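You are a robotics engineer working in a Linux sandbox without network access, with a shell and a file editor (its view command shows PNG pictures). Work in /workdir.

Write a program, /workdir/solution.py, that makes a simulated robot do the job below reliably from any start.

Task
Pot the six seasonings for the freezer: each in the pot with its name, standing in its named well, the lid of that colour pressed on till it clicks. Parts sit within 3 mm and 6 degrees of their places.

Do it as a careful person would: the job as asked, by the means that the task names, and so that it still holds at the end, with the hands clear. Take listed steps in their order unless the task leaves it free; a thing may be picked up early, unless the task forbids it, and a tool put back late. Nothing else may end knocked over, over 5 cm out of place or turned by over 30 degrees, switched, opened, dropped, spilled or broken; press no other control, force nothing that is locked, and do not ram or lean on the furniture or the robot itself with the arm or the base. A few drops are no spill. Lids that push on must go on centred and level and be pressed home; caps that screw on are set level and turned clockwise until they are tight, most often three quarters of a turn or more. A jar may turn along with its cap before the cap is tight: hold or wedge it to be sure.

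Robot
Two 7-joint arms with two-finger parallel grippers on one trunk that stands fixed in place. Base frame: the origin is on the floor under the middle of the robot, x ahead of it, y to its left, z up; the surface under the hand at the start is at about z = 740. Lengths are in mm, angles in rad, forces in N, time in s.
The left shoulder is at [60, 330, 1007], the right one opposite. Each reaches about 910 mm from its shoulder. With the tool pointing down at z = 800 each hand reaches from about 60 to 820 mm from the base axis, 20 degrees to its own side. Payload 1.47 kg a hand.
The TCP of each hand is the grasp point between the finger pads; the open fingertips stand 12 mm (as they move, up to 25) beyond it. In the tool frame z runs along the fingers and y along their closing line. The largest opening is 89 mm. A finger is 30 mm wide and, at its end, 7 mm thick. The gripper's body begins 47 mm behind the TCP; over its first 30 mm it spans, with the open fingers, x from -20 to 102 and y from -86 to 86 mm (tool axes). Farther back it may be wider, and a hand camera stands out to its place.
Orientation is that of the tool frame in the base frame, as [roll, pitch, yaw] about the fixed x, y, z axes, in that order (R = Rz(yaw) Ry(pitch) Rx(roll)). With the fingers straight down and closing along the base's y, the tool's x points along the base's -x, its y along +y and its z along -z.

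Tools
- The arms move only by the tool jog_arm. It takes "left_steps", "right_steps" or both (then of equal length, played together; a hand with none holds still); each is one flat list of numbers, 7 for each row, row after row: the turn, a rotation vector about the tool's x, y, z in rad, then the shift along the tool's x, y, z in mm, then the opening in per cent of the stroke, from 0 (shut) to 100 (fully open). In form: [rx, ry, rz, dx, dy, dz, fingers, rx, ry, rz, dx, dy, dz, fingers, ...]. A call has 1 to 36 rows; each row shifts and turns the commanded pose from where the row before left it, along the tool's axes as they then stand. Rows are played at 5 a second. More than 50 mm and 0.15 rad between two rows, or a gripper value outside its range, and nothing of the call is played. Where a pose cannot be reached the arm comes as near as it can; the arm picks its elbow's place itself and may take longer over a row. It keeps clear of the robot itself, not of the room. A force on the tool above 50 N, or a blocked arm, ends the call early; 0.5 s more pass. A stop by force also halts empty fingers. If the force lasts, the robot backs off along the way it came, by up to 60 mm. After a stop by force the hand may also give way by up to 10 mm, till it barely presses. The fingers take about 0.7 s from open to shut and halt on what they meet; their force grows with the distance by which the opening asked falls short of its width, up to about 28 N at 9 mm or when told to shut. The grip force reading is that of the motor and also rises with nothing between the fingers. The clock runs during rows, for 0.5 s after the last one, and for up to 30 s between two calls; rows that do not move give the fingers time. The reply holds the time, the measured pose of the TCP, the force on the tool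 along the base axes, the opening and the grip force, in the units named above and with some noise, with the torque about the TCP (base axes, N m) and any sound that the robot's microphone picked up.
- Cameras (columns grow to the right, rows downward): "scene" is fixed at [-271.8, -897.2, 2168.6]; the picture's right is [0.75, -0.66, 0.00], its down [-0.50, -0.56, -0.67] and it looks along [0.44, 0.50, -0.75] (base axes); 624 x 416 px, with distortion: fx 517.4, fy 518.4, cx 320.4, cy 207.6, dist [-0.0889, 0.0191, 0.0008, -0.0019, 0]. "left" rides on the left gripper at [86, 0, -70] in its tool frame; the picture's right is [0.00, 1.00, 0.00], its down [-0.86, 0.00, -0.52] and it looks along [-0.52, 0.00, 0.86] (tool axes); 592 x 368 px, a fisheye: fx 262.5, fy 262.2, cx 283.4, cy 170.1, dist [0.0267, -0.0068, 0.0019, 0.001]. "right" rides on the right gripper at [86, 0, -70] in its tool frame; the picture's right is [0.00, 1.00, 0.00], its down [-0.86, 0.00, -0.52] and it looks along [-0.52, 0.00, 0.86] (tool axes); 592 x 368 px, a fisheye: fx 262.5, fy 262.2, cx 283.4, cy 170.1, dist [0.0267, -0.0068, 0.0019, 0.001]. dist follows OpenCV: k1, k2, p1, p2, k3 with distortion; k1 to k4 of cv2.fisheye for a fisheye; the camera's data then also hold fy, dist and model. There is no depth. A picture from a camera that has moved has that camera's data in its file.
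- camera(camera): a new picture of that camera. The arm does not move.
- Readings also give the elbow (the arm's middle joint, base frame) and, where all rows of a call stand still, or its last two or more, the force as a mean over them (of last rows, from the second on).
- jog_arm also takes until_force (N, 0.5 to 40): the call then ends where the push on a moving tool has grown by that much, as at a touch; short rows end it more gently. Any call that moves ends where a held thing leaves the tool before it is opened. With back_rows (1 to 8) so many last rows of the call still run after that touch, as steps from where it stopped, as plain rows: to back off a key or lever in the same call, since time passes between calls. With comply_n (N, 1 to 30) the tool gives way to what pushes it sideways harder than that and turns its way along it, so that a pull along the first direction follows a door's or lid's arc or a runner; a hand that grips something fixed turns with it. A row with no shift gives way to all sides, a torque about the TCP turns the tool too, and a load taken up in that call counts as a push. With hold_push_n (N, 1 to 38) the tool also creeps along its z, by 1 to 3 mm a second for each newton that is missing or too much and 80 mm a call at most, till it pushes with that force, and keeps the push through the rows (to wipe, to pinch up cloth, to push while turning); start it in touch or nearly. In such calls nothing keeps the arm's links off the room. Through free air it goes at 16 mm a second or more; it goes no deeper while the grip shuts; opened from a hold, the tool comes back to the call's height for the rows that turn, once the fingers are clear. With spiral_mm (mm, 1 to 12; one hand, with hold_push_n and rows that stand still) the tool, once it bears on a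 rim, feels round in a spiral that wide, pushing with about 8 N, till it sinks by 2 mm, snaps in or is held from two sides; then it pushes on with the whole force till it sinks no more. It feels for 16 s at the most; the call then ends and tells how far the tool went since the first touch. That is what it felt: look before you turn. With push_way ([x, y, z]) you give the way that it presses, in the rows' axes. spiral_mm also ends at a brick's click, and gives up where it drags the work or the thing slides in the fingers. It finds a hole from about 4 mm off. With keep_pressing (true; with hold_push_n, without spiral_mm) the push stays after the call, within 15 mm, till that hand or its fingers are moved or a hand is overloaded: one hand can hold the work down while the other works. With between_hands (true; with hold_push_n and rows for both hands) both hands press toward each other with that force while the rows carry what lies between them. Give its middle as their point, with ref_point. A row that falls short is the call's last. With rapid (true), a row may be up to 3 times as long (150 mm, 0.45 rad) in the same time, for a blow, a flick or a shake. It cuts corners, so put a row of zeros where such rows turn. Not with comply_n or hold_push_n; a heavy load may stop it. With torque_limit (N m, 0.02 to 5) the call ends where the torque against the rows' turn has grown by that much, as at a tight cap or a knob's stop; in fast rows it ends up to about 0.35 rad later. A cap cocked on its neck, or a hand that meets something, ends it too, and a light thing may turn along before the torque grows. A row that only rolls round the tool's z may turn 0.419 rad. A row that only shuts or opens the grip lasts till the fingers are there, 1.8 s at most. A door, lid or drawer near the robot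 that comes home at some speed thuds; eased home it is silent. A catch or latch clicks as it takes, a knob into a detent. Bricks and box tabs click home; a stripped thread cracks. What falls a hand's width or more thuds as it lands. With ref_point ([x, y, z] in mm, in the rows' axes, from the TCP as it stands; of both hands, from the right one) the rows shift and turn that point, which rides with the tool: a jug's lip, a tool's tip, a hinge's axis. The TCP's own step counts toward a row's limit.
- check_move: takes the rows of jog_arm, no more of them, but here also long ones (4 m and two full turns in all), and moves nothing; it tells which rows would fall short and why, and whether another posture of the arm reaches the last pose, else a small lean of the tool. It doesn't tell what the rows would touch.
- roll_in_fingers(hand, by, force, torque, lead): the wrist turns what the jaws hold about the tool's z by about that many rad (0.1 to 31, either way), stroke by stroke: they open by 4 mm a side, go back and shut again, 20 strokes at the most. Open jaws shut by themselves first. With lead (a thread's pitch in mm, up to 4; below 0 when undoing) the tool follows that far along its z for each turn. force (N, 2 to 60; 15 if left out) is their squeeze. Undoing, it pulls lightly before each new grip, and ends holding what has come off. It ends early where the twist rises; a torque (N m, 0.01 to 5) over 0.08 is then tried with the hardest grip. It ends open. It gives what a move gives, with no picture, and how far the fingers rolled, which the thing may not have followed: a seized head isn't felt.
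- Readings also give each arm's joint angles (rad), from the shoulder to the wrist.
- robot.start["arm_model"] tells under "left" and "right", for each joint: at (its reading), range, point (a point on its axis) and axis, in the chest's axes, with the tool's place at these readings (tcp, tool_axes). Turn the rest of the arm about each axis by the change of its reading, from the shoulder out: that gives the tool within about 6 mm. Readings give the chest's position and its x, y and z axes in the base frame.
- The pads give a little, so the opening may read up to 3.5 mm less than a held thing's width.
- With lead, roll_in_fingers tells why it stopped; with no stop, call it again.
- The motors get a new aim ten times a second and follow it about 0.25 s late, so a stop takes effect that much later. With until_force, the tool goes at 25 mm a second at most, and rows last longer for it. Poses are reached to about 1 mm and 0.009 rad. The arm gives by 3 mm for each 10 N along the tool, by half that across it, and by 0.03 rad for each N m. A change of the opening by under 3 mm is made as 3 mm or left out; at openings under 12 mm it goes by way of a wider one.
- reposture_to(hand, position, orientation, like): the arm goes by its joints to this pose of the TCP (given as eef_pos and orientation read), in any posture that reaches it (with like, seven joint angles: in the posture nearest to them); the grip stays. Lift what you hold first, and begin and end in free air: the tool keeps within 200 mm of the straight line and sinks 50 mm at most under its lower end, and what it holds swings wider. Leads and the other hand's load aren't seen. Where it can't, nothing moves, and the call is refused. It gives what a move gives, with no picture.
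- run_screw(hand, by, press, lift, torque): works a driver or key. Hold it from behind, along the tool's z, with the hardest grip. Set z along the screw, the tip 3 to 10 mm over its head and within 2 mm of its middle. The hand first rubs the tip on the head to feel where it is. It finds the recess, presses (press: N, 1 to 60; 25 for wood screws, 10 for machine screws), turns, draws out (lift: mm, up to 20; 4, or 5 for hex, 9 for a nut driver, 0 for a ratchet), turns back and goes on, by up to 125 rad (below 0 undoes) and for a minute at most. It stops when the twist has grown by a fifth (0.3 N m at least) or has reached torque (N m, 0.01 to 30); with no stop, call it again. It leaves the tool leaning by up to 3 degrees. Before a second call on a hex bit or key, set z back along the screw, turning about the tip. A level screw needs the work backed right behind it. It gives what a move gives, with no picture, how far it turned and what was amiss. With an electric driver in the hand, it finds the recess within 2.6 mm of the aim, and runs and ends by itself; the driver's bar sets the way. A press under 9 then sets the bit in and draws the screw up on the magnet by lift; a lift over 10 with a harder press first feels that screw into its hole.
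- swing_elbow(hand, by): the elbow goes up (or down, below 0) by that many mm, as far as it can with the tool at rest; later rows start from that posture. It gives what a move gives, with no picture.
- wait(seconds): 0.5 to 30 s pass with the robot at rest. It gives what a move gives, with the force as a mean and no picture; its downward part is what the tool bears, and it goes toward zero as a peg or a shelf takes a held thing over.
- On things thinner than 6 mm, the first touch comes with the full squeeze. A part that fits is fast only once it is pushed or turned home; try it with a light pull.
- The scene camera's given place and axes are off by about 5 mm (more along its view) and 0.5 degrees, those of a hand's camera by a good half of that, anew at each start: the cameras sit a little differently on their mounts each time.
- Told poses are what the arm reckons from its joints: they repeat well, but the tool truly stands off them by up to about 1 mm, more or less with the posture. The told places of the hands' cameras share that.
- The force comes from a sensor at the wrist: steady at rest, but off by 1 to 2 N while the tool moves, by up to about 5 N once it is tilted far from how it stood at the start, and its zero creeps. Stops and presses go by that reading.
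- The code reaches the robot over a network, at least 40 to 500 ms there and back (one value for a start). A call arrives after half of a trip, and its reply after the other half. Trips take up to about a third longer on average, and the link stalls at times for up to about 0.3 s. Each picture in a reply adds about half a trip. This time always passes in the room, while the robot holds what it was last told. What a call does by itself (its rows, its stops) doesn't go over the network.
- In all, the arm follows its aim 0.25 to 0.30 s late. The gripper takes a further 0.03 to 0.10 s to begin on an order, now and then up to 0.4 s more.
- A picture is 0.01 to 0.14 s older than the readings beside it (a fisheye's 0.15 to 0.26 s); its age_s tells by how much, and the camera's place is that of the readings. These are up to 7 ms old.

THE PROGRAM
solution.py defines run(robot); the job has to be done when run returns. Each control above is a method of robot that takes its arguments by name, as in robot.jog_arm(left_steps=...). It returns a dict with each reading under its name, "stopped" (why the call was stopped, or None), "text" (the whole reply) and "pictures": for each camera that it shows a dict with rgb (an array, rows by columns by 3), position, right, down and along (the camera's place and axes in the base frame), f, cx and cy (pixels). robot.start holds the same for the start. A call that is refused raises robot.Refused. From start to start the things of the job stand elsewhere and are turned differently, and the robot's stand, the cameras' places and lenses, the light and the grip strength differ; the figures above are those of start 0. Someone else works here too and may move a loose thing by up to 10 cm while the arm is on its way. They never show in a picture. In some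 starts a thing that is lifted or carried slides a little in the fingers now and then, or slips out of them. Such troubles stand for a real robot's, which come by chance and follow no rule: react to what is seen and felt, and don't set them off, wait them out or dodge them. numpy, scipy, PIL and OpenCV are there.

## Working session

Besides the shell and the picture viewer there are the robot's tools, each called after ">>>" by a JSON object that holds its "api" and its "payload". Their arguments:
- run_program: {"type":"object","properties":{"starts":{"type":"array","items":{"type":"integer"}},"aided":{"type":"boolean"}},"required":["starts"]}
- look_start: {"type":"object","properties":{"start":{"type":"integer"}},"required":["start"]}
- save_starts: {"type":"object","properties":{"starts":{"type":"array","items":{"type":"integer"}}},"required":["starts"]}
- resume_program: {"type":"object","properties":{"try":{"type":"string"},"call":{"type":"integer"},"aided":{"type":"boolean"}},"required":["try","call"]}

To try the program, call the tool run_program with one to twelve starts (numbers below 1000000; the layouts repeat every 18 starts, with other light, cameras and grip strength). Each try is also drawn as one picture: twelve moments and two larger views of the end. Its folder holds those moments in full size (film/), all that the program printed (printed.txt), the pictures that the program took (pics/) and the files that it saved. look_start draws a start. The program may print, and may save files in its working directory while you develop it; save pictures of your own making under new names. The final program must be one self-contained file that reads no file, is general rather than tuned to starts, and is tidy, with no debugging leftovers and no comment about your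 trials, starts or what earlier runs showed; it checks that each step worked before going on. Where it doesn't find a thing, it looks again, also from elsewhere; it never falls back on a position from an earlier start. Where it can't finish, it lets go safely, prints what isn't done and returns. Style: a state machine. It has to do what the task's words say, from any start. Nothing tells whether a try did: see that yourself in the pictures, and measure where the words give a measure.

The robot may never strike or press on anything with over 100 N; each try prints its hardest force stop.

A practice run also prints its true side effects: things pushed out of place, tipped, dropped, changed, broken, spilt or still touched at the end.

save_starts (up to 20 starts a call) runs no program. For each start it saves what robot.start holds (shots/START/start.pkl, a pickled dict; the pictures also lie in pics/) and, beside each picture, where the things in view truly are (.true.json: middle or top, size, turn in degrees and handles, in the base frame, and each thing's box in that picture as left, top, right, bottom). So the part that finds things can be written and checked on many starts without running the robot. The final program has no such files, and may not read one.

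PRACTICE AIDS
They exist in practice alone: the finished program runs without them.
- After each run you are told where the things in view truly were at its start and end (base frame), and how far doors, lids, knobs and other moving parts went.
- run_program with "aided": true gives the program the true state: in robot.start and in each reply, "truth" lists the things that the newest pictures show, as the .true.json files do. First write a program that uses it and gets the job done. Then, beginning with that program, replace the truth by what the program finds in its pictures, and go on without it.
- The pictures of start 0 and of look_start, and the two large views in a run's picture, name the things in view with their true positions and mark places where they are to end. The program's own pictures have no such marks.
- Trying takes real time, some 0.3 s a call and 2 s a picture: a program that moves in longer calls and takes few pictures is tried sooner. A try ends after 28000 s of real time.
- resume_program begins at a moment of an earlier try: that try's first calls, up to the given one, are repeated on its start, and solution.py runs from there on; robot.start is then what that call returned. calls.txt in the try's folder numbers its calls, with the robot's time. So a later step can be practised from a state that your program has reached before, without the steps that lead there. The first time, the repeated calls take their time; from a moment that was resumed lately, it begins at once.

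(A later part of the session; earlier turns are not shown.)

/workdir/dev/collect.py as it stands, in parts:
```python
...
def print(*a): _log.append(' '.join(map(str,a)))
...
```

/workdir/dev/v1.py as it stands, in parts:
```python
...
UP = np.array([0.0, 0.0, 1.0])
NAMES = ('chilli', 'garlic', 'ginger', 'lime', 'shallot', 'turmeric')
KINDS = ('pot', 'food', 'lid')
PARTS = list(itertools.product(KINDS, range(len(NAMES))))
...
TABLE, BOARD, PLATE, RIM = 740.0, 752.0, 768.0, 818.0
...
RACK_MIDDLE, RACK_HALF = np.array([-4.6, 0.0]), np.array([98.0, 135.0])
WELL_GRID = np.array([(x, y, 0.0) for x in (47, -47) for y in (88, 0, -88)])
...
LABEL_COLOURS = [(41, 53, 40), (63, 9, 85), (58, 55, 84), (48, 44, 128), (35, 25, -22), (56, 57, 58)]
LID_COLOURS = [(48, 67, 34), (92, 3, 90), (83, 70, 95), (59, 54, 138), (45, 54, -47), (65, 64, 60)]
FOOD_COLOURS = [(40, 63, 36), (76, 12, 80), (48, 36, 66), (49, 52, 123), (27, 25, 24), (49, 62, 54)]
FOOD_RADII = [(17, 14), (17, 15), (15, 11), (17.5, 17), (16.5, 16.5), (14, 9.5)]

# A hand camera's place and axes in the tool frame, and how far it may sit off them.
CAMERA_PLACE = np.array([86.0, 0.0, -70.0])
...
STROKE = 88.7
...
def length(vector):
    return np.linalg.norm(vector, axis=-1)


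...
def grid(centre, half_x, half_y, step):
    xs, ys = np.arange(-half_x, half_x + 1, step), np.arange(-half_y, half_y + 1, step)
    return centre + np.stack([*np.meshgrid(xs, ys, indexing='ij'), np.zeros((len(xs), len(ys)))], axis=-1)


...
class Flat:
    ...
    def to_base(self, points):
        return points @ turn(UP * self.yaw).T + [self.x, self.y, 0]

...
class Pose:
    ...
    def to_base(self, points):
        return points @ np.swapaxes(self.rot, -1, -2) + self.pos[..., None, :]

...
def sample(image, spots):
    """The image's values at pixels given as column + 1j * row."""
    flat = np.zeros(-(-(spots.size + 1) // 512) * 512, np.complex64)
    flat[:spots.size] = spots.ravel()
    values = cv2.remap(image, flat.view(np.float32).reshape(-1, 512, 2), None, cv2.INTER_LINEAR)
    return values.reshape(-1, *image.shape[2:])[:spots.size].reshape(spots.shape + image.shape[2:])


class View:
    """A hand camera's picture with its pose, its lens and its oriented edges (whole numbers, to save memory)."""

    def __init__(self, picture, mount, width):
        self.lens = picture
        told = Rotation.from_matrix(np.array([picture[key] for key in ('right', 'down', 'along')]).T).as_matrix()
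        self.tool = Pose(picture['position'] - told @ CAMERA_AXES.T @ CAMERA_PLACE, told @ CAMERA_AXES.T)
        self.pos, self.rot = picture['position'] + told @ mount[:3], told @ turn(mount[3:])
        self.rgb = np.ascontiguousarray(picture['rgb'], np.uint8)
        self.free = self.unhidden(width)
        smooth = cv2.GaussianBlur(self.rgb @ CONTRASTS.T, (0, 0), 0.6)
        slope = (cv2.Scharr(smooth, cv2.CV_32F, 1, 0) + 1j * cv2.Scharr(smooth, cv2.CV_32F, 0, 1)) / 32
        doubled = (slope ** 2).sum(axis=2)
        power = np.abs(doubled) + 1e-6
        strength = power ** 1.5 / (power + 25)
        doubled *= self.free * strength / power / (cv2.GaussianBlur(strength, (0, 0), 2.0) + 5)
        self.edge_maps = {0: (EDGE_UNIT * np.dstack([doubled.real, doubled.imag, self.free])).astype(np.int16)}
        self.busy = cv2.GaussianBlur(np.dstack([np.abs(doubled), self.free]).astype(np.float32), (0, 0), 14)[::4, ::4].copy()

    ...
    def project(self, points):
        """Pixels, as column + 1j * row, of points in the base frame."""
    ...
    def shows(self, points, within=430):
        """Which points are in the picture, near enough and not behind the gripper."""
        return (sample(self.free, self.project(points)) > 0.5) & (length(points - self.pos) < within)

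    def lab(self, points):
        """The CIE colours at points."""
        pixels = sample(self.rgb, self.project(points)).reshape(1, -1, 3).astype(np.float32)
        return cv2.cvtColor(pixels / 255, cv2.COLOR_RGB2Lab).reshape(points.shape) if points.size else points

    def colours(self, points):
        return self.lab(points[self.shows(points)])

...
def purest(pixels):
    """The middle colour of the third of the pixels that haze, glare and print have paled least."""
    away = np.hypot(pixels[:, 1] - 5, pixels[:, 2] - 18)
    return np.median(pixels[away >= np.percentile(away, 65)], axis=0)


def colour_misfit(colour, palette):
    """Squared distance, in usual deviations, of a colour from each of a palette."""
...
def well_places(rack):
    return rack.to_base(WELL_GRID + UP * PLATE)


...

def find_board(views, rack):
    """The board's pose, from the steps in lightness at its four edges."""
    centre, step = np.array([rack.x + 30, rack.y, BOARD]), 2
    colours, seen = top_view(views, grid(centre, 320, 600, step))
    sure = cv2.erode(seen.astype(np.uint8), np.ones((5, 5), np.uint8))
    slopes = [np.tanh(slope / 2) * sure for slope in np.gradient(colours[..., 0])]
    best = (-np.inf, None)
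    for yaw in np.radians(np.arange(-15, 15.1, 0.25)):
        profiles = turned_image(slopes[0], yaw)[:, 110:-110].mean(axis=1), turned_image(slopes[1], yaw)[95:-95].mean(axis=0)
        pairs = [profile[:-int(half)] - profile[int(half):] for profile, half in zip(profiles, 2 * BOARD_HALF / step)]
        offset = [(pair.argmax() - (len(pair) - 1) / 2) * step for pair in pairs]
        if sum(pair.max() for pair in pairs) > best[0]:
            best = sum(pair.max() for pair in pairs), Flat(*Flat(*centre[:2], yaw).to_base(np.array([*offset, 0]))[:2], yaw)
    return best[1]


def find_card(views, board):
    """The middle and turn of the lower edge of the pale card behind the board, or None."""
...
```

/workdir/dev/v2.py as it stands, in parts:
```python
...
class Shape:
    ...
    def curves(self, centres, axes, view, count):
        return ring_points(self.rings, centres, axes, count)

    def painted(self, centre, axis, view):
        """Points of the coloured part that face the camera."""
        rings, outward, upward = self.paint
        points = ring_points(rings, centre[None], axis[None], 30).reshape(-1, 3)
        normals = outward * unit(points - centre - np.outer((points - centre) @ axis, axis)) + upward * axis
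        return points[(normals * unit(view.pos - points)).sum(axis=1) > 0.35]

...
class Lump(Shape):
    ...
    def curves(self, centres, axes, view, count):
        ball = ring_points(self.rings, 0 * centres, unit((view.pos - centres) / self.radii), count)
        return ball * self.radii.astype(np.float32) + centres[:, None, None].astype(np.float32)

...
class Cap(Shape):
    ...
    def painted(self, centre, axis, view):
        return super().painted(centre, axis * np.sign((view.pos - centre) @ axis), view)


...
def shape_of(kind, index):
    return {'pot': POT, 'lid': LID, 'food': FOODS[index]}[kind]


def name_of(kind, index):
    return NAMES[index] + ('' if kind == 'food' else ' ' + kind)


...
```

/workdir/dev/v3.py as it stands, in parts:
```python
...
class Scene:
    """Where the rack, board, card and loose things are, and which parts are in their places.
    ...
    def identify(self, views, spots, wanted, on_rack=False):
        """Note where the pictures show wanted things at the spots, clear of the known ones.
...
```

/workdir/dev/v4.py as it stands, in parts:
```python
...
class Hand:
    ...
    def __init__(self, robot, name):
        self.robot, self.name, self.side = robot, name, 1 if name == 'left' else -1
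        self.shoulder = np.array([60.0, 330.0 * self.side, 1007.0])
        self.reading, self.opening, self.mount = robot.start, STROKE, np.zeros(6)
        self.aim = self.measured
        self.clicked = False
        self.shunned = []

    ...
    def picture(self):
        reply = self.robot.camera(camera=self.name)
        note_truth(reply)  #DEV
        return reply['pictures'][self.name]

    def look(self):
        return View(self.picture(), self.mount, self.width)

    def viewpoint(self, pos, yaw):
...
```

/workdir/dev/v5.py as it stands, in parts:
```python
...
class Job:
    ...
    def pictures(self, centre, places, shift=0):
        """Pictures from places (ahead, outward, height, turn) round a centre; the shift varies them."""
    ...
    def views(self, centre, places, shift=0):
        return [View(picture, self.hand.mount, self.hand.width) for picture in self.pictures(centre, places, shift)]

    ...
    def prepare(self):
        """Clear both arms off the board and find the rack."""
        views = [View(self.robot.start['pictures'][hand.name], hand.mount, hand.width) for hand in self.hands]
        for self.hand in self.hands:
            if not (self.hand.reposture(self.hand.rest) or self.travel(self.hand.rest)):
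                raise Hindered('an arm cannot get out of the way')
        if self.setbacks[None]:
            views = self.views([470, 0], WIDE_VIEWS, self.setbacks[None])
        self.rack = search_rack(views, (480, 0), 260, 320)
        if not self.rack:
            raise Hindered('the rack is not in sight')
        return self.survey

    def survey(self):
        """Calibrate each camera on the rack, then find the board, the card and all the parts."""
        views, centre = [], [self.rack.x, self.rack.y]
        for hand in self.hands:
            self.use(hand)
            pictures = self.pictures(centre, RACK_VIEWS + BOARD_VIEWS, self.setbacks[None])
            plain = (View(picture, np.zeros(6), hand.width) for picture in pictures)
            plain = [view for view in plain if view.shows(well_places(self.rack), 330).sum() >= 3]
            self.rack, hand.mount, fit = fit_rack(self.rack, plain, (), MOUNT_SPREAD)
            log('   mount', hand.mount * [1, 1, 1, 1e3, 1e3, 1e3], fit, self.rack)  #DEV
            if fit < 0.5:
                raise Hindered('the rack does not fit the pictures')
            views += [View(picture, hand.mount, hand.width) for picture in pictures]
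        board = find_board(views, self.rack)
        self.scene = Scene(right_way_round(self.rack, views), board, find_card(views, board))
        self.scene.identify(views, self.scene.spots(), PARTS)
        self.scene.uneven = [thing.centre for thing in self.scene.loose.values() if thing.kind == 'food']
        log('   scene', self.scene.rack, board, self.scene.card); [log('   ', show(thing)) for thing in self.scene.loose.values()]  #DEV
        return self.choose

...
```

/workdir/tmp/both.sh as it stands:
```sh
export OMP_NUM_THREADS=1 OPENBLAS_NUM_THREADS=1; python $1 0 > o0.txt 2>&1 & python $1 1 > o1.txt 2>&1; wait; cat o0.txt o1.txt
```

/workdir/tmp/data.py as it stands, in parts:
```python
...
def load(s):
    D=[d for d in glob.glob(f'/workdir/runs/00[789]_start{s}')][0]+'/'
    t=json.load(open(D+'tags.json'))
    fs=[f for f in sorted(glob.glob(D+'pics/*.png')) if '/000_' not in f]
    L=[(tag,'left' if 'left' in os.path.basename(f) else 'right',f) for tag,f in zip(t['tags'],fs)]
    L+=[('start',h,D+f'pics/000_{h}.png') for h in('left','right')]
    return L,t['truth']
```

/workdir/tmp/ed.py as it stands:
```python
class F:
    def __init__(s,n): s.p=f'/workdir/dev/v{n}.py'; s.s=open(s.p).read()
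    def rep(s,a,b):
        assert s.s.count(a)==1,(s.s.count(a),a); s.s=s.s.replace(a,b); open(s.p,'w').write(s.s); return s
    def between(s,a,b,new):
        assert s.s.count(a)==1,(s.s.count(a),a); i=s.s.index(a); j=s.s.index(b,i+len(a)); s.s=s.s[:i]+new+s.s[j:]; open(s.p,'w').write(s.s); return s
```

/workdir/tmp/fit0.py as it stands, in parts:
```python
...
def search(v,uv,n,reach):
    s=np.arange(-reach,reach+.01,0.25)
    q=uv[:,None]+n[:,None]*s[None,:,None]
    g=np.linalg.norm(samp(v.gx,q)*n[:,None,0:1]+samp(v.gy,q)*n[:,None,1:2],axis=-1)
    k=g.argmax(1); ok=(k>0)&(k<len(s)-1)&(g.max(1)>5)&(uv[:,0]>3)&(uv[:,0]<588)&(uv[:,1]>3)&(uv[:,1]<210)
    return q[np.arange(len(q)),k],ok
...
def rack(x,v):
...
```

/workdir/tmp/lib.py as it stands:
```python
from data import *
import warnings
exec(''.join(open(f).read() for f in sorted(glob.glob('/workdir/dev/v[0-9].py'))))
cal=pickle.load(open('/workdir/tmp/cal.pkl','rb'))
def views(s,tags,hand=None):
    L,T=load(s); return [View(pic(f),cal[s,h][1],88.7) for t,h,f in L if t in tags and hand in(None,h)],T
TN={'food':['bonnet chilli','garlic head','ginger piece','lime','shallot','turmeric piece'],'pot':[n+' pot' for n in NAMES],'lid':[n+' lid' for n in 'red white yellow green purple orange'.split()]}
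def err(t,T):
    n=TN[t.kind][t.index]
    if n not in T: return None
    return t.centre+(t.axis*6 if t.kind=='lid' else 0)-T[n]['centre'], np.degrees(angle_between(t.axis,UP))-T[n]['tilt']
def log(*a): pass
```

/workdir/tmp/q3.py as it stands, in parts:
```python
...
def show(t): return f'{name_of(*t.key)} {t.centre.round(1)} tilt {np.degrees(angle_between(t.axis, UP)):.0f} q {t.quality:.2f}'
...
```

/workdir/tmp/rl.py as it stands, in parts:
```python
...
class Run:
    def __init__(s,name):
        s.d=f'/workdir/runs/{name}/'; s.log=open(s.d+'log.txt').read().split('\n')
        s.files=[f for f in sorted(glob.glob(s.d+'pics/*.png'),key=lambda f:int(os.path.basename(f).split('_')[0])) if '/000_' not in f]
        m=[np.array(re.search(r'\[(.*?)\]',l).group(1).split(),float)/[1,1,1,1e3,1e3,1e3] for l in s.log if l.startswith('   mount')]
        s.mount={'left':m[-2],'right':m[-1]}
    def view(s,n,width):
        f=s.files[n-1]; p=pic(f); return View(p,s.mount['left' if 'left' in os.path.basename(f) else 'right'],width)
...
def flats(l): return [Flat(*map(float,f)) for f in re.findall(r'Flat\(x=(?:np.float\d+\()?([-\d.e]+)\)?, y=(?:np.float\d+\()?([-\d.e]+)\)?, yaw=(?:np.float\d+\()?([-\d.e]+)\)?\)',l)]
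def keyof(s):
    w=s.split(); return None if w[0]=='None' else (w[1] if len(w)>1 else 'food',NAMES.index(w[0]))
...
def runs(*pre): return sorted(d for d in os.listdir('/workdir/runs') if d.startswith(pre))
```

View /workdir/tmp/a.png

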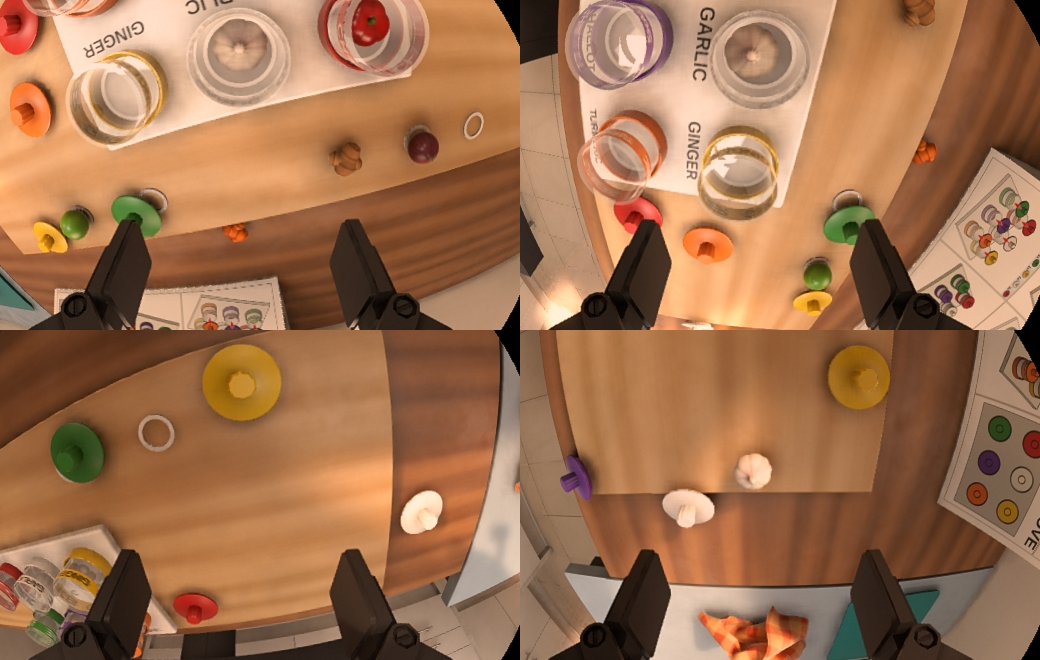

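```bash
cd /workdir/tmp && cat > wb1.py <<'E'
from rl import *
np.set_printoptions(precision=2,suppress=True,linewidth=220)
seen=set(); out={}
for name in runs('016','017','018','019','020','021')[::-1]:
    s=name.split('start')[1]
    if s in seen: continue
    try: r=Run(name)
    except Exception as e: continue
    l=[l for l in r.log if l.startswith('   scene')]
    if not l: continue
    seen.add(s); rack=flats(l[0])[0]
    g=grid(np.array([*RACK_MIDDLE,PLATE]),*(RACK_HALF-8),6).reshape(-1,3); g=g[length((g[:,None]-WELL_GRID)[...,:2]).min(axis=1)>40]; P=rack.to_base(g)
    line=f'{s:>3}'
    for hand in('left','right'):
        rows=[]
        for n in range(1,19):
            if hand not in os.path.basename(r.files[n-1]): continue
            v=r.view(n,88.7); ok=v.shows(P,330)
            if ok.sum()<100: continue
            px=sample(v.rgb,v.project(P[ok])).astype(float); un=px[px.max(1)<250]
            if len(un)>30: rows.append([np.median(px[:,1]),len(un)/len(px),np.median(un[:,0]/un[:,1]),np.median(un[:,2]/un[:,1])])
            else: rows.append([np.median(px[:,1]),len(un)/len(px),np.nan,np.nan])
        rows=np.array(rows); line+=f' | G {rows[:,0].min():.0f}-{rows[:,0].max():.0f} un {rows[:,1].mean():.1f} r {np.nanmedian(rows[:,2]):.2f}~{np.nanstd(rows[:,2]):.2f} b {np.nanmedian(rows[:,3]):.2f}~{np.nanstd(rows[:,3]):.2f}'
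    print(line.replace('0.','.'),flush=True)
E
python wb1.py 2>/dev/null
```

```text
 56 | G 197-249 un .8 r 1.05~.01 b .95~.01 | G 227-249 un .8 r .99~.01 b .98~.02
 53 | G 180-233 un 1.0 r 1.02~.01 b .99~.01 | G 176-214 un 1.0 r 1.02~.01 b .95~.01
 50 | G 232-255 un .5 r 1.05~.01 b .92~.01 | G 229-255 un .4 r 1.06~.04 b .91~.04
 49 | G 222-254 un .4 r 1.04~.01 b .93~.01 | G 219-255 un .4 r 1.02~.01 b .95~.01
 48 | G 208-239 un 1.0 r 1.00~.00 b .94~.01 | G 217-254 un .5 r 1.07~.01 b .89~.01
 47 | G 250-255 un .2 r 1.07~.01 b .89~.01 | G 254-255 un .2 r 1.07~.01 b .88~.01
 46 | G 171-202 un 1.0 r 1.11~.01 b .89~.01 | G 201-232 un .7 r 1.10~.00 b .89~.00
 45 | G 206-254 un .7 r 1.02~.00 b .99~.01 | G 220-254 un .3 r 1.04~.01 b .95~.01
 44 | G 200-242 un .6 r 1.10~.01 b .89~.01 | G 192-224 un .6 r 1.24~.02 b .83~.01
 43 | G 170-252 un .9 r 1.00~.00 b .99~.01 | G 214-248 un .8 r .99~.01 b .99~.01
 42 | G 228-234 un .8 r 1.04~.01 b .92~.01 | G 199-239 un .7 r 1.06~.01 b .91~.02
 41 | G 202-215 un 1.0 r 1.07~.00 b .90~.00 | G 203-232 un .8 r 1.06~.00 b .91~.00
 40 | G 189-222 un 1.0 r 1.06~.02 b .91~.01 | G 203-251 un .5 r 1.07~.01 b .90~.01
 39 | G 218-255 un .7 r .98~.01 b .99~.01 | G 173-238 un 1.0 r 1.02~.00 b .98~.01
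 38 | G 238-255 un .3 r 1.05~.01 b .93~.02 | G 194-219 un 1.0 r 1.02~.01 b 1.01~.03
 37 | G 192-252 un .7 r 1.05~.01 b .91~.01 | G 195-218 un 1.0 r 1.02~.01 b .95~.02
 36 | G 241-254 un .3 r 1.03~.01 b .92~.02 | G 231-254 un .3 r 1.06~.01 b .91~.01
 35 | G 165-240 un .9 r 1.04~.01 b .95~.01 | G 192-246 un .8 r 1.04~.01 b .89~.01
 34 | G 168-215 un 1.0 r 1.08~.01 b .93~.01 | G 175-253 un .6 r 1.13~.01 b .89~.01
 33 | G 190-251 un .9 r 1.01~.01 b .93~.01 | G 243-254 un .4 r 1.03~.00 b .94~.00
  9 | G 201-244 un .9 r .97~.01 b .99~.01 | G 240-253 un .3 r 1.05~.01 b .93~.01
  5 | G 245-253 un .5 r 1.00~.01 b .97~.01 | G 239-253 un .4 r 1.07~.01 b .90~.01
  3 | G 228-255 un .4 r 1.03~.01 b .94~.01 | G 195-218 un 1.0 r 1.00~.00 b .92~.01
  2 | G 184-237 un .9 r 1.03~.02 b .94~.04 | G 203-255 un .7 r 1.02~.02 b .91~.03
 14 | G 234-254 un .4 r 1.02~.01 b .93~.01 | G 230-243 un .7 r 1.04~.01 b .95~.02
  0 | G 225-254 un .8 r 1.02~.02 b .94~.02 | G 227-251 un .8 r 1.03~.01 b .92~.01
 32 | G 211-252 un .5 r 1.07~.00 b .93~.00 | G 234-248 un .5 r 1.06~.01 b .92~.01
 31 | G 192-233 un 1.0 r 1.02~.01 b .96~.01 | G 196-250 un .6 r 1.06~.02 b .91~.01
 30 | G 217-255 un .5 r 1.04~.01 b .95~.01 | G 195-227 un 1.0 r 1.04~.02 b .93~.02
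 29 | G 177-246 un .8 r 1.05~.02 b .96~.01 | G 185-255 un .7 r 1.04~.01 b .96~.01
 27 | G 198-255 un .9 r 1.06~.03 b .86~.02 | G 199-253 un .3 r 1.21~.01 b .85~.01
 26 | G 203-253 un .8 r 1.00~.01 b .99~.01 | G 180-244 un .8 r 1.03~.00 b .97~.01
 25 | G 215-233 un 1.0 r 1.01~.00 b .95~.00 | G 196-242 un .8 r 1.06~.01 b .93~.02
 24 | G 182-245 un .8 r .99~.00 b 1.00~.01 | G 196-253 un .7 r 1.00~.00 b .97~.00
 23 | G 199-255 un .7 r 1.03~.01 b .94~.01 | G 204-255 un .3 r 1.06~.01 b .87~.00
 20 | G 203-254 un .7 r 1.03~.01 b .92~.01 | G 191-252 un .6 r 1.07~.01 b .89~.01
 28 | G 176-255 un .8 r 1.04~.01 b .94~.02 | G 223-254 un .6 r 1.02~.01 b .98~.02
 22 | G 212-252 un .7 r 1.02~.01 b .91~.03 | G 204-252 un .7 r 1.03~.01 b .89~.01
 21 | G 253-255 un .2 r 1.04~.02 b .91~.02 | G 233-254 un .4 r 1.05~.02 b .89~.02
 19 | G 225-250 un .5 r 1.06~.01 b .89~.02 | G 234-255 un .2 r .93~.00 b .96~.01
 18 | G 248-255 un .2 r 1.08~.02 b .91~.02 | G 215-254 un .5 r 1.02~.01 b .95~.01
 17 | G 228-244 un .8 r 1.03~.01 b .96~.02 | G 226-255 un .5 r .97~.01 b .97~.01
 16 | G 218-252 un .6 r 1.03~.01 b .95~.02 | G 207-255 un .5 r 1.06~.02 b .92~.03
 15 | G 223-254 un .5 r 1.05~.01 b .92~.02 | G 228-254 un .6 r .96~.01 b .95~.02
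 13 | G 217-241 un .7 r 1.06~.01 b .94~.01 | G 231-254 un .4 r 1.05~.01 b .93~.02
 12 | G 208-254 un .5 r 1.05~.01 b .93~.01 | G 186-231 un 1.0 r 1.00~.02 b .97~.03
 11 | G 230-254 un .3 r 1.05~.01 b .87~.02 | G 245-254 un .3 r 1.03~.01 b .92~.02
```

```bash
cd /workdir/tmp && cat > e5.py <<'E'
from ed import F
F(1).rep('''    def __init__(self, picture, mount, width):
        self.lens = picture
''','''    def __init__(self, picture, mount, width, gains=np.ones(3)):
        self.lens, self.gains = picture, gains
''').rep('''        """The CIE colours at points."""
        pixels = sample(self.rgb, self.project(points)).reshape(1, -1, 3).astype(np.float32)
        return cv2.cvtColor(pixels / 255, cv2.COLOR_RGB2Lab).reshape(points.shape) if points.size else points
''','''        """The CIE colours at points, without the colour cast of the camera and the light."""
        pixels = np.minimum(sample(self.rgb, self.project(points)).reshape(1, -1, 3) * self.gains / 255, self.gains.min())
        return cv2.cvtColor(pixels.astype(np.float32), cv2.COLOR_RGB2Lab).reshape(points.shape) if points.size else points
''').rep('''def find_board(''','''def white_gains(rack, views):
    """The gains for red, green and blue that give the rack's white plate its usual tint."""
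    spots = grid(np.array([*RACK_MIDDLE, PLATE]), *(RACK_HALF - 8), 6).reshape(-1, 3)
    spots = rack.to_base(spots[length((spots[:, None] - WELL_GRID)[..., :2]).min(axis=1) > 40])
    pixels = np.concatenate([sample(view.rgb, view.project(spots[view.shows(spots, 330)])) for view in views])
    pixels = pixels[(pixels.max(axis=1) < 250) & (pixels.min(axis=1) > 110)]
    return PLATE_TINT / np.median(pixels / pixels[:, 1:2], axis=0) if len(pixels) > 30 else np.ones(3)


def find_board(''').rep('''FOOD_RADII = [(17, 14), (17, 15), (15, 11), (17.5, 17), (16.5, 16.5), (14, 9.5)]
''','''FOOD_RADII = [(17, 14), (17, 15), (15, 11), (17.5, 17), (16.5, 16.5), (14, 9.5)]
PLATE_TINT = np.array([1.04, 1.0, 0.93])
''')
F(4).rep('''        self.reading, self.opening, self.mount = robot.start, STROKE, np.zeros(6)
''','''        self.reading, self.opening = robot.start, STROKE
        self.mount, self.gains = np.zeros(6), np.ones(3)
''').rep('''    def look(self):
        return View(self.picture(), self.mount, self.width)
''','''    def view(self, picture):
        return View(picture, self.mount, self.width, self.gains)

    def look(self):
        return self.view(self.picture())
''')
F(5).rep("[View(picture, self.hand.mount, self.hand.width) for picture in self.pictures(centre, places, shift)]","[self.hand.view(picture) for picture in self.pictures(centre, places, shift)]"
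).rep("[View(self.robot.start['pictures'][hand.name], hand.mount, hand.width) for hand in self.hands]","[hand.view(self.robot.start['pictures'][hand.name]) for hand in self.hands]"
).rep('''            views += [View(picture, hand.mount, hand.width) for picture in pictures]
''','''            hand.gains = white_gains(self.rack, plain)
            log('   gains', hand.gains)  #DEV
            views += [hand.view(picture) for picture in pictures]
''')
E
python e5.py; cat >> rl.py <<'E'
def _gains(s):
    if not hasattr(s,'g'):
        rack=flats([l for l in s.log if l.startswith('   scene')][0])[0]; s.g={}
        for h in('left','right'):
            vs=[View(pic(f),s.mount[h],88.7) for f in s.files[:18] if h in os.path.basename(f)]
            s.g[h]=white_gains(rack,[v for v in vs if v.shows(well_places(rack),330).sum()>=3])
    return s.g
def _view(s,n,width):
    f=s.files[n-1]; h='left' if 'left' in os.path.basename(f) else 'right'; return View(pic(f),s.mount[h],width,_gains(s)[h])
Run.view=_view
def parse(l):
    m=re.search(r'([a-z]+(?: pot| lid)?) \[(.*?)\] tilt (\d+) q ([-\d.]+)',l); return keyof(m.group(1)),np.array(m.group(2).split(),float),float(m.group(3)),float(m.group(4))
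def unique_runs(*pre):
    seen=set()
    for name in runs(*pre)[::-1]:
        s=name.split('start')[1]
        if s in seen or not os.path.exists(f'/workdir/runs/{name}/log.txt') or '   scene' not in open(f'/workdir/runs/{name}/log.txt').read(): continue
        seen.add(s); yield name
E
cat > wb2.py <<'E'
# colour samples: survey (per hand), close looks, food in pot
from rl import *
out=[]
def colour(key,c,ax,vs):
    sh=shape_of(*key)
    if key[0]=='food':
        px=np.concatenate([v.colours(c+0.4*(sh.curves(c[None],None,v,16)[0,0]-c)) for v in vs]); return np.median(px,axis=0) if len(px)>5 else None
    px=np.concatenate([v.colours(sh.painted(c,ax,v)) for v in vs]); return purest(px) if len(px)>5 else None
def both(tag,name,key,c,vs):
    if not vs: return
    a=colour(key,c,UP,vs); g=[v.gains for v in vs]
    for v in vs: v.gains=np.ones(3)
    b=colour(key,c,UP,vs)
    for v,x in zip(vs,g): v.gains=x
    if a is not None: out.append((tag,name,key,a,b))
for name in list(unique_runs('016','017','018','019','020','021'))[int(sys.argv[1])::2]:
    r=Run(name); vs=[r.view(n,88.7) for n in range(1,19)]; i=[i for i,l in enumerate(r.log) if l.startswith('   scene')][0]
    for l in r.log[i+1:i+19]:
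        if not l.startswith('    '): break
        key,c,tilt,q=parse(l)
        if tilt<6: both('survey',name,key,c,[v for v in vs if v.shows(c)])
    w={'left':88.7,'right':88.7}
    for l in r.log:
        if l.startswith('   jog'): w[l.split()[1]]=float(re.search(r' w ([\d.]+)',l).group(1))
        elif l.startswith('   PIC'): n=int(l.split()[1])
        elif l.startswith(('   alone','   verify')):
            key,c,tilt,q=parse(l.split(None,1)[1])
            if tilt<6 and q>0.42 and (l.startswith('   alone') or key[0]=='food'):
                both(l.split()[0],name,key,c,[r.view(n,w['left' if 'left' in os.path.basename(r.files[n-1]) else 'right'])])
pickle.dump(out,open(f'col{sys.argv[1]}.pkl','wb'))
E
time bash both.sh wb2.py | tail -5
cat > wb3.py <<'E'
from rl import *
D=pickle.load(open('col0.pkl','rb'))+pickle.load(open('col1.pkl','rb'))
def lch(c): return np.stack([c[:,0],np.hypot(c[:,1],c[:,2]),np.degrees(np.arctan2(c[:,2],c[:,1]))],1)
PAL={'pot':LABEL_COLOURS,'lid':LID_COLOURS,'food':FOOD_COLOURS}
for kind in KINDS:
  for i in range(6):
    for tags in ([('survey','alone')]+[('verify',)]*(kind=='food')):
        d=[x for x in D if x[2]==(kind,i) and x[0] in tags]; line=f'{kind} {NAMES[i][:4]} {tags[0][0]} {len(d)} pal {PAL[kind][i]}'
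        for k in (4,3):
            c=np.array([x[k] for x in d]); m=np.array([colour_misfit(x,PAL[kind]) for x in c]); own=m[:,i]; oth=np.delete(m,i,1).min(1); L=lch(c)
            line+=' | '+(' '.join(f'{a:.0f}~{b:.0f}' for a,b in zip(np.median(L,0),L.std(0)))+' ')*(k==3)+f'own95 {np.percentile(own,95):.1f} max {own.max():.1f} margin {(oth-own).min():.1f}'
        print(line)
E
python wb3.py
```

```text
pot chil s 74 pal (41, 53, 40) | own95 4.4 max 7.2 margin -3.3 | 40~7 51~6 41~3 own95 4.5 max 5.8 margin -2.2
pot garl s 33 pal (63, 9, 85) | own95 7.1 max 9.1 margin 8.6 | 60~13 15~5 77~5 own95 7.2 max 8.0 margin 8.9
pot ging s 79 pal (58, 55, 84) | own95 2.6 max 3.8 margin 1.9 | 57~9 53~7 82~2 own95 2.1 max 3.0 margin 3.5
pot lime s 70 pal (48, 44, 128) | own95 11.0 max 15.9 margin -7.4 | 45~7 39~8 126~9 own95 10.4 max 13.6 margin -4.9
pot shal s 67 pal (35, 25, -22) | own95 14.3 max 32.1 margin -16.1 | 36~9 21~4 -18~16 own95 12.7 max 21.7 margin -9.5
pot turm s 71 pal (56, 57, 58) | own95 3.3 max 7.7 margin 0.0 | 55~8 54~6 58~3 own95 3.5 max 7.7 margin 1.2
food chil s 100 pal (40, 63, 36) | own95 1.4 max 2.6 margin 6.7 | 40~6 60~5 36~1 own95 1.4 max 2.0 margin 8.7
food chil v 47 pal (40, 63, 36) | own95 1.3 max 1.7 margin 5.8 | 37~6 61~8 36~1 own95 1.2 max 1.6 margin 6.1
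food garl s 97 pal (76, 12, 80) | own95 5.3 max 6.4 margin 2.1 | 83~10 13~4 78~16 own95 4.3 max 6.5 margin 5.9
food garl v 47 pal (76, 12, 80) | own95 7.3 max 12.3 margin -9.6 | 68~12 13~3 74~6 own95 3.0 max 6.0 margin 4.4
food ging s 56 pal (48, 36, 66) | own95 0.8 max 1.9 margin 4.4 | 48~5 37~4 66~1 own95 0.5 max 0.8 margin 6.9
food ging v 45 pal (48, 36, 66) | own95 2.8 max 3.5 margin 1.8 | 43~9 36~6 65~1 own95 2.6 max 3.5 margin 2.9
food lime s 101 pal (49, 52, 123) | own95 1.8 max 3.8 margin 38.5 | 52~8 50~7 123~2 own95 1.4 max 3.8 margin 41.9
food lime v 47 pal (49, 52, 123) | own95 3.5 max 4.7 margin 50.8 | 57~8 54~7 124~2 own95 2.4 max 3.7 margin 49.2
food shal s 98 pal (27, 25, 24) | own95 3.2 max 4.7 margin 3.3 | 26~6 24~3 25~7 own95 3.3 max 4.2 margin 2.5
food shal v 47 pal (27, 25, 24) | own95 3.0 max 4.1 margin 4.9 | 30~7 24~4 25~6 own95 2.4 max 4.0 margin 4.6
food turm s 90 pal (49, 62, 54) | own95 1.5 max 1.9 margin 4.3 | 49~8 63~6 54~2 own95 1.3 max 1.9 margin 4.0
food turm v 43 pal (49, 62, 54) | own95 2.6 max 2.9 margin 1.7 | 43~10 56~10 52~1 own95 2.5 max 2.7 margin 2.1
lid chil s 86 pal (48, 67, 34) | own95 1.7 max 2.5 margin 18.0 | 50~6 71~7 35~1 own95 1.4 max 3.1 margin 18.8
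lid garl s 60 pal (92, 3, 90) | own95 3.0 max 5.4 margin 29.9 | 95~7 2~3 93~68 own95 1.5 max 1.7 margin 36.5
lid ging s 82 pal (83, 70, 95) | own95 5.5 max 14.5 margin -6.1 | 84~9 71~6 92~4 own95 4.2 max 7.0 margin 11.8
lid lime s 77 pal (59, 54, 138) | own95 2.1 max 3.2 margin 23.7 | 55~9 51~7 137~1 own95 1.4 max 3.1 margin 25.6
lid shal s 60 pal (45, 54, -47) | own95 1.6 max 2.5 margin 78.5 | 42~5 49~5 -45~2 own95 1.0 max 3.0 margin 81.6
lid turm s 88 pal (65, 64, 60) | own95 2.0 max 6.5 margin 7.7 | 64~6 67~4 58~2 own95 1.6 max 3.3 margin 10.3
real	1m17.019s
user	2m25.019s
sys	0m1.958s
```

```bash
cd /workdir/tmp && cat > wb4.py <<'E'
from rl import *
np.set_printoptions(precision=1,suppress=True,linewidth=200)
D=pickle.load(open('col0.pkl','rb'))+pickle.load(open('col1.pkl','rb'))
def lch(c): return np.stack([c[:,0],np.hypot(c[:,1],c[:,2]),np.degrees(np.arctan2(c[:,2],c[:,1]))],1)
for pal in (LABEL_COLOURS,[(41,52,41),(62,11,80),(57,54,83),(46,41,127),(36,22,-19),(55,55,58)]):
  for tag in('survey','alone'):
    for i in range(6):
        d=[x for x in D if x[2]==('pot',i) and x[0]==tag]; c=np.array([x[3] for x in d]); m=np.array([colour_misfit(x,pal) for x in c]); own=m[:,i]; oth=np.delete(m,i,1).min(1); L=lch(c)
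        k=(oth-own).argmin(); print(tag,NAMES[i],len(d),np.median(L,0),L.std(0),'own max %.1f'%own.max(),'margins',np.sort(oth-own)[:3],L[k])
E
python wb4.py
```

```text
survey chilli 43 [38.5 51.5 40.4] [5.2 5.  1.2] own max 1.8 margins [8.  8.1 8.1] [42.4 51.8 42.1]
survey garlic 20 [52.8 12.3 76.6] [7.6 3.8 4.5] own max 7.2 margins [ 8.9 10.3 13.2] [62.1 22.8 74. ]
survey ginger 42 [56.1 53.4 82.4] [6.6 4.1 2.1] own max 2.1 margins [ 9.5  9.8 10.9] [55.8 53.1 76.7]
survey lime 38 [ 44.9  41.1 128.1] [7.7 6.9 1.6] own max 4.9 margins [25.6 27.4 27.8] [ 39.6  35.8 125.8]
survey shallot 35 [ 34.1  22.2 -21.6] [6.1 2.4 5.5] own max 2.5 margins [19.5 22.3 23.3] [ 26.6  17.2 -12.2]
survey turmeric 36 [54.1 57.  57.9] [5.8 4.1 1.4] own max 1.3 margins [7.2 7.5 7.7] [45.4 48.2 56.3]
alone chilli 31 [45.7 46.2 43.7] [6.6 6.7 2.6] own max 5.8 margins [-2.2 -1.4 -0. ] [43.3 36.2 49.3]
alone garlic 13 [69.1 17.4 77.9] [12.1  4.3  5.1] own max 8.0 margins [ 9.7 10.6 12.3] [69.1 22.8 77.4]
alone ginger 37 [59.6 50.3 81.5] [10.2  8.5  2.6] own max 3.0 margins [3.5 4.4 5.5] [43.7 39.  74.4]
alone lime 32 [ 46.7  31.8 116.2] [6.9 6.5 7.8] own max 13.6 margins [-4.9 -2.9 -0. ] [ 39.4  31.8 100.6]
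alone shallot 32 [44.6 18.1 -6.7] [ 9.5  3.8 17. ] own max 21.7 margins [-9.5 -2.2  4.8] [31.1 18.1 39.8]
alone turmeric 35 [59.  49.4 59.6] [9.  6.7 3. ] own max 7.7 margins [1.2 1.9 4.4] [78.9 44.6 69.3]
survey chilli 43 [38.5 51.5 40.4] [5.2 5.  1.2] own max 2.2 margins [8.  8.2 8.3] [30.2 42.7 41. ]
survey garlic 20 [52.8 12.3 76.6] [7.6 3.8 4.5] own max 4.6 margins [10.6 11.8 14.1] [62.1 22.8 74. ]
survey ginger 42 [56.1 53.4 82.4] [6.6 4.1 2.1] own max 2.7 margins [ 9.9 10.1 11.2] [55.8 53.1 76.7]
survey lime 38 [ 44.9  41.1 128.1] [7.7 6.9 1.6] own max 6.8 margins [27.  28.7 29.1] [ 39.6  35.8 125.8]
survey shallot 35 [ 34.1  22.2 -21.6] [6.1 2.4 5.5] own max 2.5 margins [20.  22.5 23.9] [ 26.6  17.2 -12.2]
survey turmeric 36 [54.1 57.  57.9] [5.8 4.1 1.4] own max 1.5 margins [6.3 6.6 6.9] [45.4 48.2 56.3]
alone chilli 31 [45.7 46.2 43.7] [6.6 6.7 2.6] own max 5.1 margins [-1.8 -0.8  0.3] [43.3 36.2 49.3]
alone garlic 13 [69.1 17.4 77.9] [12.1  4.3  5.1] own max 7.0 margins [11.3 12.2 13.4] [69.1 22.8 77.4]
alone ginger 37 [59.6 50.3 81.5] [10.2  8.5  2.6] own max 2.6 margins [3.8 4.6 5.7] [43.7 39.  74.4]
alone lime 32 [ 46.7  31.8 116.2] [6.9 6.5 7.8] own max 12.0 margins [-3.7 -0.8  1.5] [ 39.4  31.8 100.6]
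alone shallot 32 [44.6 18.1 -6.7] [ 9.5  3.8 17. ] own max 19.0 margins [-7.6 -1.3  5.9] [31.1 18.1 39.8]
alone turmeric 35 [59.  49.4 59.6] [9.  6.7 3. ] own max 7.3 margins [0.8 1.6 3.8] [78.9 44.6 69.3]
```

```bash
cd /workdir/tmp && cat > e6.py <<'E'
from ed import F
F(1).rep("(63, 9, 85)","(61, 11, 80)").rep("(35, 25, -22)","(35, 23, -20)").rep("(83, 70, 95)","(83, 70, 93)")
E
python e6.py; cat > show.sh <<'E'
# show.sh run from to
sed -n "$2,$3p" /workdir/runs/$1/log.txt | grep -vE "check|^recover" | sed -E "s/'push_way.*\}//; s/\[\"stopped in row.*changed by.*/STOP/; s/\{'until_force': 5\}/UF/; s/ +/ /g; s/ cpu.*//; s/ \{\}//; s/ \[\]//" | cut -c1-${4:-190}
E
bash show.sh 021_start44 972 983; echo; bash show.sh 021_start48 65 77; grep -m1 "chilli pot \[" ../runs/021_start48/log.txt;  bash show.sh 021_start48 78 92 | grep -E "found|PIC"; echo; bash show.sh 021_start49 97 108;  bash show.sh 021_start49 109 125 | grep -E "found|PIC"
```

```text
 jog left 12 [ 370. 480. 1000.] err [0.4 0.1 0.9] F [-0.4, -1.2, -1.2] w 34.6 t 1413.4
 jog right 14 [ 710.01 -149.71 865.01] err [-1.61 1.91 0.29] F [1.3, -0.9, 0.7] w 39.2 t 1417.5
 jog right 2 [ 710.01 -149.71 865.01] err [0.19 0.81 0.19] F [1.1, -0.8, 0.8] w 39.2 t 1419.0
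 PIC 218
 alone lime lid [ 709.9 -142.6 763.7] tilt 4 q 0.90 joint lime lid [ 710.4 -142.7 762.7] tilt 4 q 0.94
grasp lime lid
 plan right 2.7 True [ 710.44 -144.46 790.07] [-0. 0.06 -1. ] 0.79
 jog right 2 [ 710.63 -149.3 864.91] err [ 0.17 -0.3 0.39] F [1.1, -0.7, 0.8] w 39.2 t 1421.5
 jog right 10 UF [ 710.44 -144.46 790.07] err [0.16 0.26 0.13] F [1.1, -1.0, 0.7] w 39.2 t 1426.2
 jog right 2 [ 710.6 -144.2 790.2] err [0.1 0. 0.3] F [1.0, -0.9, 0.6] w 0.0 t 1427.9
 jog right 2 [ 710.6 -144.2 790.2] err [0.1 0. 0.3] F [1.1, -0.9, 0.5] w 38.8 t 1429.6
!! the fingers did not shut on it

approach chilli pot
 plan left 0.1 True [565. 253.95 798.26] [ 0.01 0.01 -1. ] 0.89
 jog right 13 [ 370. -480. 1000.] err [-0.7 -0.2 -0.1] F [0.1, 0.1, 0.4] w 88.7 t 89.6
 jog left 11 [563.98 252.94 873.25] err [ 0.02 0.66 -0.35] F [0.0, 0.6, -0.2] w 74.0 t 92.8
 PIC 19
 alone chilli pot [564.2 254.1 780.6] tilt 1 q 0.53 joint chilli pot [565.2 254.1 779.1] tilt 1 q 0.60
grasp chilli pot
 plan left 0.0 True [565. 253.81 799.08] [ 0.01 0.02 -1. ] 0.89
 jog left 2 [564.06 252.55 874.07] err [0.74 0.05 0.13] F [0.1, 0.0, -0.1] w 74.0 t 94.6
 jog left 10 UF [565. 253.81 799.08] err [ 0.4 0.39 -0.28] F [-0.3, 0.1, 0.1] w 74.0 t 98.9
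 jog left 2 [565.4 254.2 798.8] err [0. 0. 0.1] F [-0.3, 0.1, 0.2] w 0.0 t 100.6
 jog left 2 [565.4 254.2 798.8] err [0. 0. 0.1] F [-0.5, 0.0, 0.1] w 74.0 t 102.3
!! the fingers did not shut on it
    chilli pot [565.3 254.2 778.3] tilt 1 q 0.62
 PIC 20
 PIC 21
 PIC 22
 found chilli pot [492.9 246.8 777.9] tilt 1 q 0.55
 PIC 23

approach lime pot
 plan left 0.2 True [418.7 230.65 798.13] [ 0.01 0.02 -1. ] 1.32
 jog left 10 [417.75 229.49 873.11] err [ 0.25 -0.39 -0.21] F [0.1, -0.1, 0.2] w 74.4 t 121.4
 PIC 22
 alone lime pot [417.9 229.4 780.5] tilt 1 q 0.64 joint lime pot [418.6 230.2 779. ] tilt 1 q 0.70
grasp lime pot
 plan left 0.0 True [418.3 229.81 799.03] [ 0.01 0.02 -1. ] 1.32
 jog left 2 [417.34 228.5 874.01] err [ 0.26 -0.2 -0.01] F [0.2, -0.1, 0.1] w 74.4 t 123.3
 jog left 10 UF [418.3 229.81 799.03] err [-0.2 -0.71 -0.33] F [0.1, 0.0, 0.2] w 74.4 t 127.6
 jog left 2 [418.1 229.1 798.7] err [ 4.5 -1.6 6.4] F [1.5, -1.6, 9.4] w 16.4 t 129.3
 jog left 2 [422.6 227.5 805.1] err [ 0.4 0. -0.4] F [0.2, -0.1, 0.1] w 73.6 t 131.2
!! the fingers did not shut on it
 PIC 23
 PIC 24
 PIC 25
 found lime pot [456.7 208.5 778.8] tilt 1 q 0.49
 PIC 26
```

```bash
cd /workdir/tmp && bash show.sh 021_start48 510 552 215 | grep -v "^ plan"; sed -n '46,66p' ../runs/021_start56/log.txt | grep -c "q "; grep -n "turmeric \[" ../runs/021_start56/log.txt | cut -c1-150
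```

```text
carry ginger lid
 jog left 9 [575.67 -42.53 890. ] err [0.03 0.53 0.1 ] F [0.2, 0.1, 0.2] w 18.7 t 489.5
align ginger lid
 PIC 64
 held [-0.44 -0. 27.04] [ 0.01 0. -1. ] -> [-3.78 0.14 30.61] [ 0.06 -0. -1. ] ginger lid [573.9 -39.7 860.7] tilt 3 q 0.57 SLID
 rack [530.89 46.12 -2.67] 0.5
 pot off [1.32 0.19 0. ] ginger pot [575.1 -43.8 793. ] tilt 0 q 1.00
 jog left 2 [576.62 -45.15 885. ] err [-0.12 0.35 0.2 ] F [0.5, 0.4, 0.4] w 18.7 t 491.2
lower ginger lid
 jog left 10 UF [576.62 -45.15 843.77] err [ 1.28 -0.05 10.33] F [0.1, 0.2, 1.2] w 19.6 t 494.0 STOP
press ginger lid
 high 3.3
 jog left 4 {'hold_push_n': 28, [577.9 -45.2 854.1] err [ 2.5 -1.7 -1.4] F [-4.4, 3.7, 24.8] w 19.6 t 495.5
 jog left 4 {'hold_push_n': 33, [580.4 -46.9 852.7] err [ 0.4 -1.5 -0.2] F [-3.0, 1.7, 8.3] w 19.6 t 512.4 ['the left tool went since the first touch: [0.7, -1.3, -0.4]']
 jog left 4 {'hold_push_n': 33, [580.8 -48.4 852.5] err [-0.1 0.1 -0.4] F [-7.4, 5.6, 30.5] w 19.6 t 513.8
 jog left 4 {'hold_push_n': 38, [580.7 -48.3 852.1] err [-2.1 -1.7 0.1] F [1.8, 1.7, 8.3] w 19.6 t 530.7 ['the left tool went since the first touch: [-2.3, -1.9, 0.4]']
 jog left 4 {'hold_push_n': 38, [578.6 -50. 852.2] err [ 1.6 -1.6 -0.4] F [-5.6, 6.2, 34.4] w 19.6 t 532.1
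!! the lid did not click
 jog left 2 [580.2 -51.6 890. ] err [ -5.1 1.7 -26.5] F [0.2, -0.4, 0.2] w 19.6 t 533.2
 jog left 2 [580.2 -51.6 890. ] err [-0.1 0.2 -0.1] F [0.3, 0.5, -0.5] w 19.6 t 534.4
carry ginger lid
 jog left 2 [575.3 -45.34 890. ] err [-0.2 -0.16 -0.5 ] F [0.2, 0.2, 0.2] w 19.6 t 535.5
align ginger lid
 PIC 65
 held [-3.78 0.14 30.61] [ 0.06 -0. -1. ] -> [-0.36 0.53 26.39] [-0. -0. -1.] ginger lid [576.4 -46.5 864.4] tilt 3 q 0.65 SLID
 rack [530.88 45.68 -2.42] 0.5
 pot off [ 1.07 -0.11 0. ] ginger pot [575.2 -44.3 793. ] tilt 0 q 1.00
 jog left 2 [575.89 -44.28 885. ] err [ 0.11 -0.32 0.2 ] F [0.6, 0.2, 0.3] w 19.6 t 537.2
lower ginger lid
 jog left 10 UF [575.89 -44.28 839.39] err [ 0.01 -0.82 8.51] F [-0.2, 0.2, 1.3] w 19.6 t 540.4 STOP
press ginger lid
 high 1.5
 jog left 4 {'hold_push_n': 28, [575.9 -45.1 847.9] err [ 0. -0.7 -1.8] F [-7.9, 3.6, 24.7] w 19.6 t 541.8 ['heard: snap']
release ginger lid
 jog left 2 [575.9 -45.8 846.1] err [-0.3 0.9 0.4] F [0.3, 0.2, 0.3] w 34.7 t 543.9
 jog left 2 [575.6 -44.9 890. ] err [ -1.2 1.3 -18.1] F [0.6, 0.6, 0.2] w 34.7 t 545.0
 jog left 2 [575.6 -44.9 890. ] err [ 0.4 0. -0.6] F [0.6, 0.3, 0.0] w 34.7 t 546.1
verify ginger lid
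 PIC 66
 verify ginger lid [575.2 -44.1 820.9] tilt 2 q 0.65 [1.04 0.17 0.86] [110. 156. 3. 102. 241. 35.]
17
378:    turmeric [ 720.3 -284.   751.7] tilt 0 q 0.34
508:   alone turmeric [ 719.4 -282.7  750.9] tilt 0 q 0.51 joint turmeric [ 719.6 -283.2  752.3] tilt 0 q 0.51
520:   held [-6.23  0.   16.07] [ 0.2  -0.   -0.98] -> [-6.15  0.75 16.16] [ 0.2   0.   -0.98] turmeric [500.5  44.6 873.6] tilt 12 q 0.19
531:   verify turmeric [489.4  52.4 785.9] tilt 0 q 0.58 [-8.99  6.94 -0.15] [3.]
```

```bash
cd /workdir/tmp && cat > q6.py <<'E'
from rl import *
rows=[]
for name in runs('016','017','018','020','021'):
    if not os.path.exists(f'/workdir/runs/{name}/log.txt'): continue
    L=open(f'/workdir/runs/{name}/log.txt').read().split('\n')
    for i,l in enumerate(L):
        if l.startswith('   alone'):
            a,b=l[9:].split(' joint '); k,c,t,q=parse(a); k2,c2,t2,q2=parse(b)
            nxt=[x for x in L[i+1:i+14] if re.match('[a-z!]',x)]
            ok=len(nxt)>1 and nxt[0].startswith('grasp') and nxt[1].startswith('carry')
            rows.append((k[0],ok,q,q2,name,name_of(*k),nxt[0][:20]))
for kind in KINDS:
    d=[r for r in rows if r[0]==kind and r[1]]
    print(kind,len(d),'alone',sorted(r[2] for r in d)[:6],'joint',[(r[3],r[4][-7:],r[5]) for r in sorted(d,key=lambda r:r[3])[:4]])
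    print('   bad',[(r[2],r[3]) for r in rows if r[0]==kind and not r[1]])
E
python q6.py; cat > t_surv.py <<'E'
from rl import *
import time
names=[a for a in sys.argv[2:]] or list(unique_runs('016','017','018','019','020','021','022','023','024'))
for name in names[int(sys.argv[1])::2]:
    r=Run(name); vs=[r.view(n,88.7) for n in range(1,19)]; l=[l for l in r.log if l.startswith('   scene')][0]; f=flats(l)+[None]
    board=find_board(vs,f[0]); card=find_card(vs,board); sc=Scene(f[0],board,card); sc.identify(vs,sc.spots(),PARTS)
    dc='' if card and f[2] and np.hypot(card.x-f[2].x,card.y-f[2].y)<15 else f' CARD {card and (round(card.x),round(card.y))} was {f[2] and (round(f[2].x),round(f[2].y))}'
    print(name[-7:],' '.join(f'{name_of(*k)}={sc.loose[k].quality:.2f}' if k in sc.loose else f'NO {name_of(*k)}' for k in PARTS if k not in sc.loose or sc.loose[k].quality<0.44)+dc,flush=True)
E
export OMP_NUM_THREADS=1 OPENBLAS_NUM_THREADS=1; (python t_surv.py 0 > o0.txt 2>&1 & python t_surv.py 1 > o1.txt 2>&1; wait); cat o0.txt o1.txt | grep -E "=|NO|CARD|Error"
```

```text
pot 277 alone [0.42, 0.42, 0.44, 0.44, 0.45, 0.45] joint [(0.2, 'start25', 'shallot pot'), (0.34, 'start28', 'shallot pot'), (0.35, 'start26', 'shallot pot'), (0.35, 'start43', 'lime pot')]
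   bad [(0.56, 0.64), (0.21, 0.49), (0.63, 0.66), (0.16, 0.25), (0.07, 0.4), (0.33, 0.35), (0.13, 0.38), (0.12, 0.42), (0.03, 0.36), (0.0, 0.39), (0.03, 0.38), (0.02, 0.38), (0.53, 0.6), (0.64, 0.7), (0.09, 0.38), (0.02, 0.36)]
food 259 alone [0.28, 0.3, 0.3, 0.3, 0.31, 0.32] joint [(0.36, 'start46', 'ginger'), (0.36, 'start47', 'ginger'), (0.38, 'start34', 'ginger'), (0.39, 'start36', 'ginger')]
   bad [(0.63, 0.64), (0.51, 0.59), (0.46, 0.22), (0.08, 0.09), (-0.08, 0.02)]
lid 265 alone [0.53, 0.55, 0.57, 0.57, 0.58, 0.58] joint [(0.52, 'start43', 'garlic lid'), (0.64, 'start44', 'shallot lid'), (0.65, 'start34', 'turmeric lid'), (0.66, 'start26', 'shallot lid')]
   bad [(0.79, 0.73), (0.49, 0.51), (0.46, 0.61), (0.56, 0.57), (0.88, 0.71), (0.9, 0.94)]
Still running in the background as job /tmp/bash_jobs.1000/a0d9c3fb402e (pid 21017).
```

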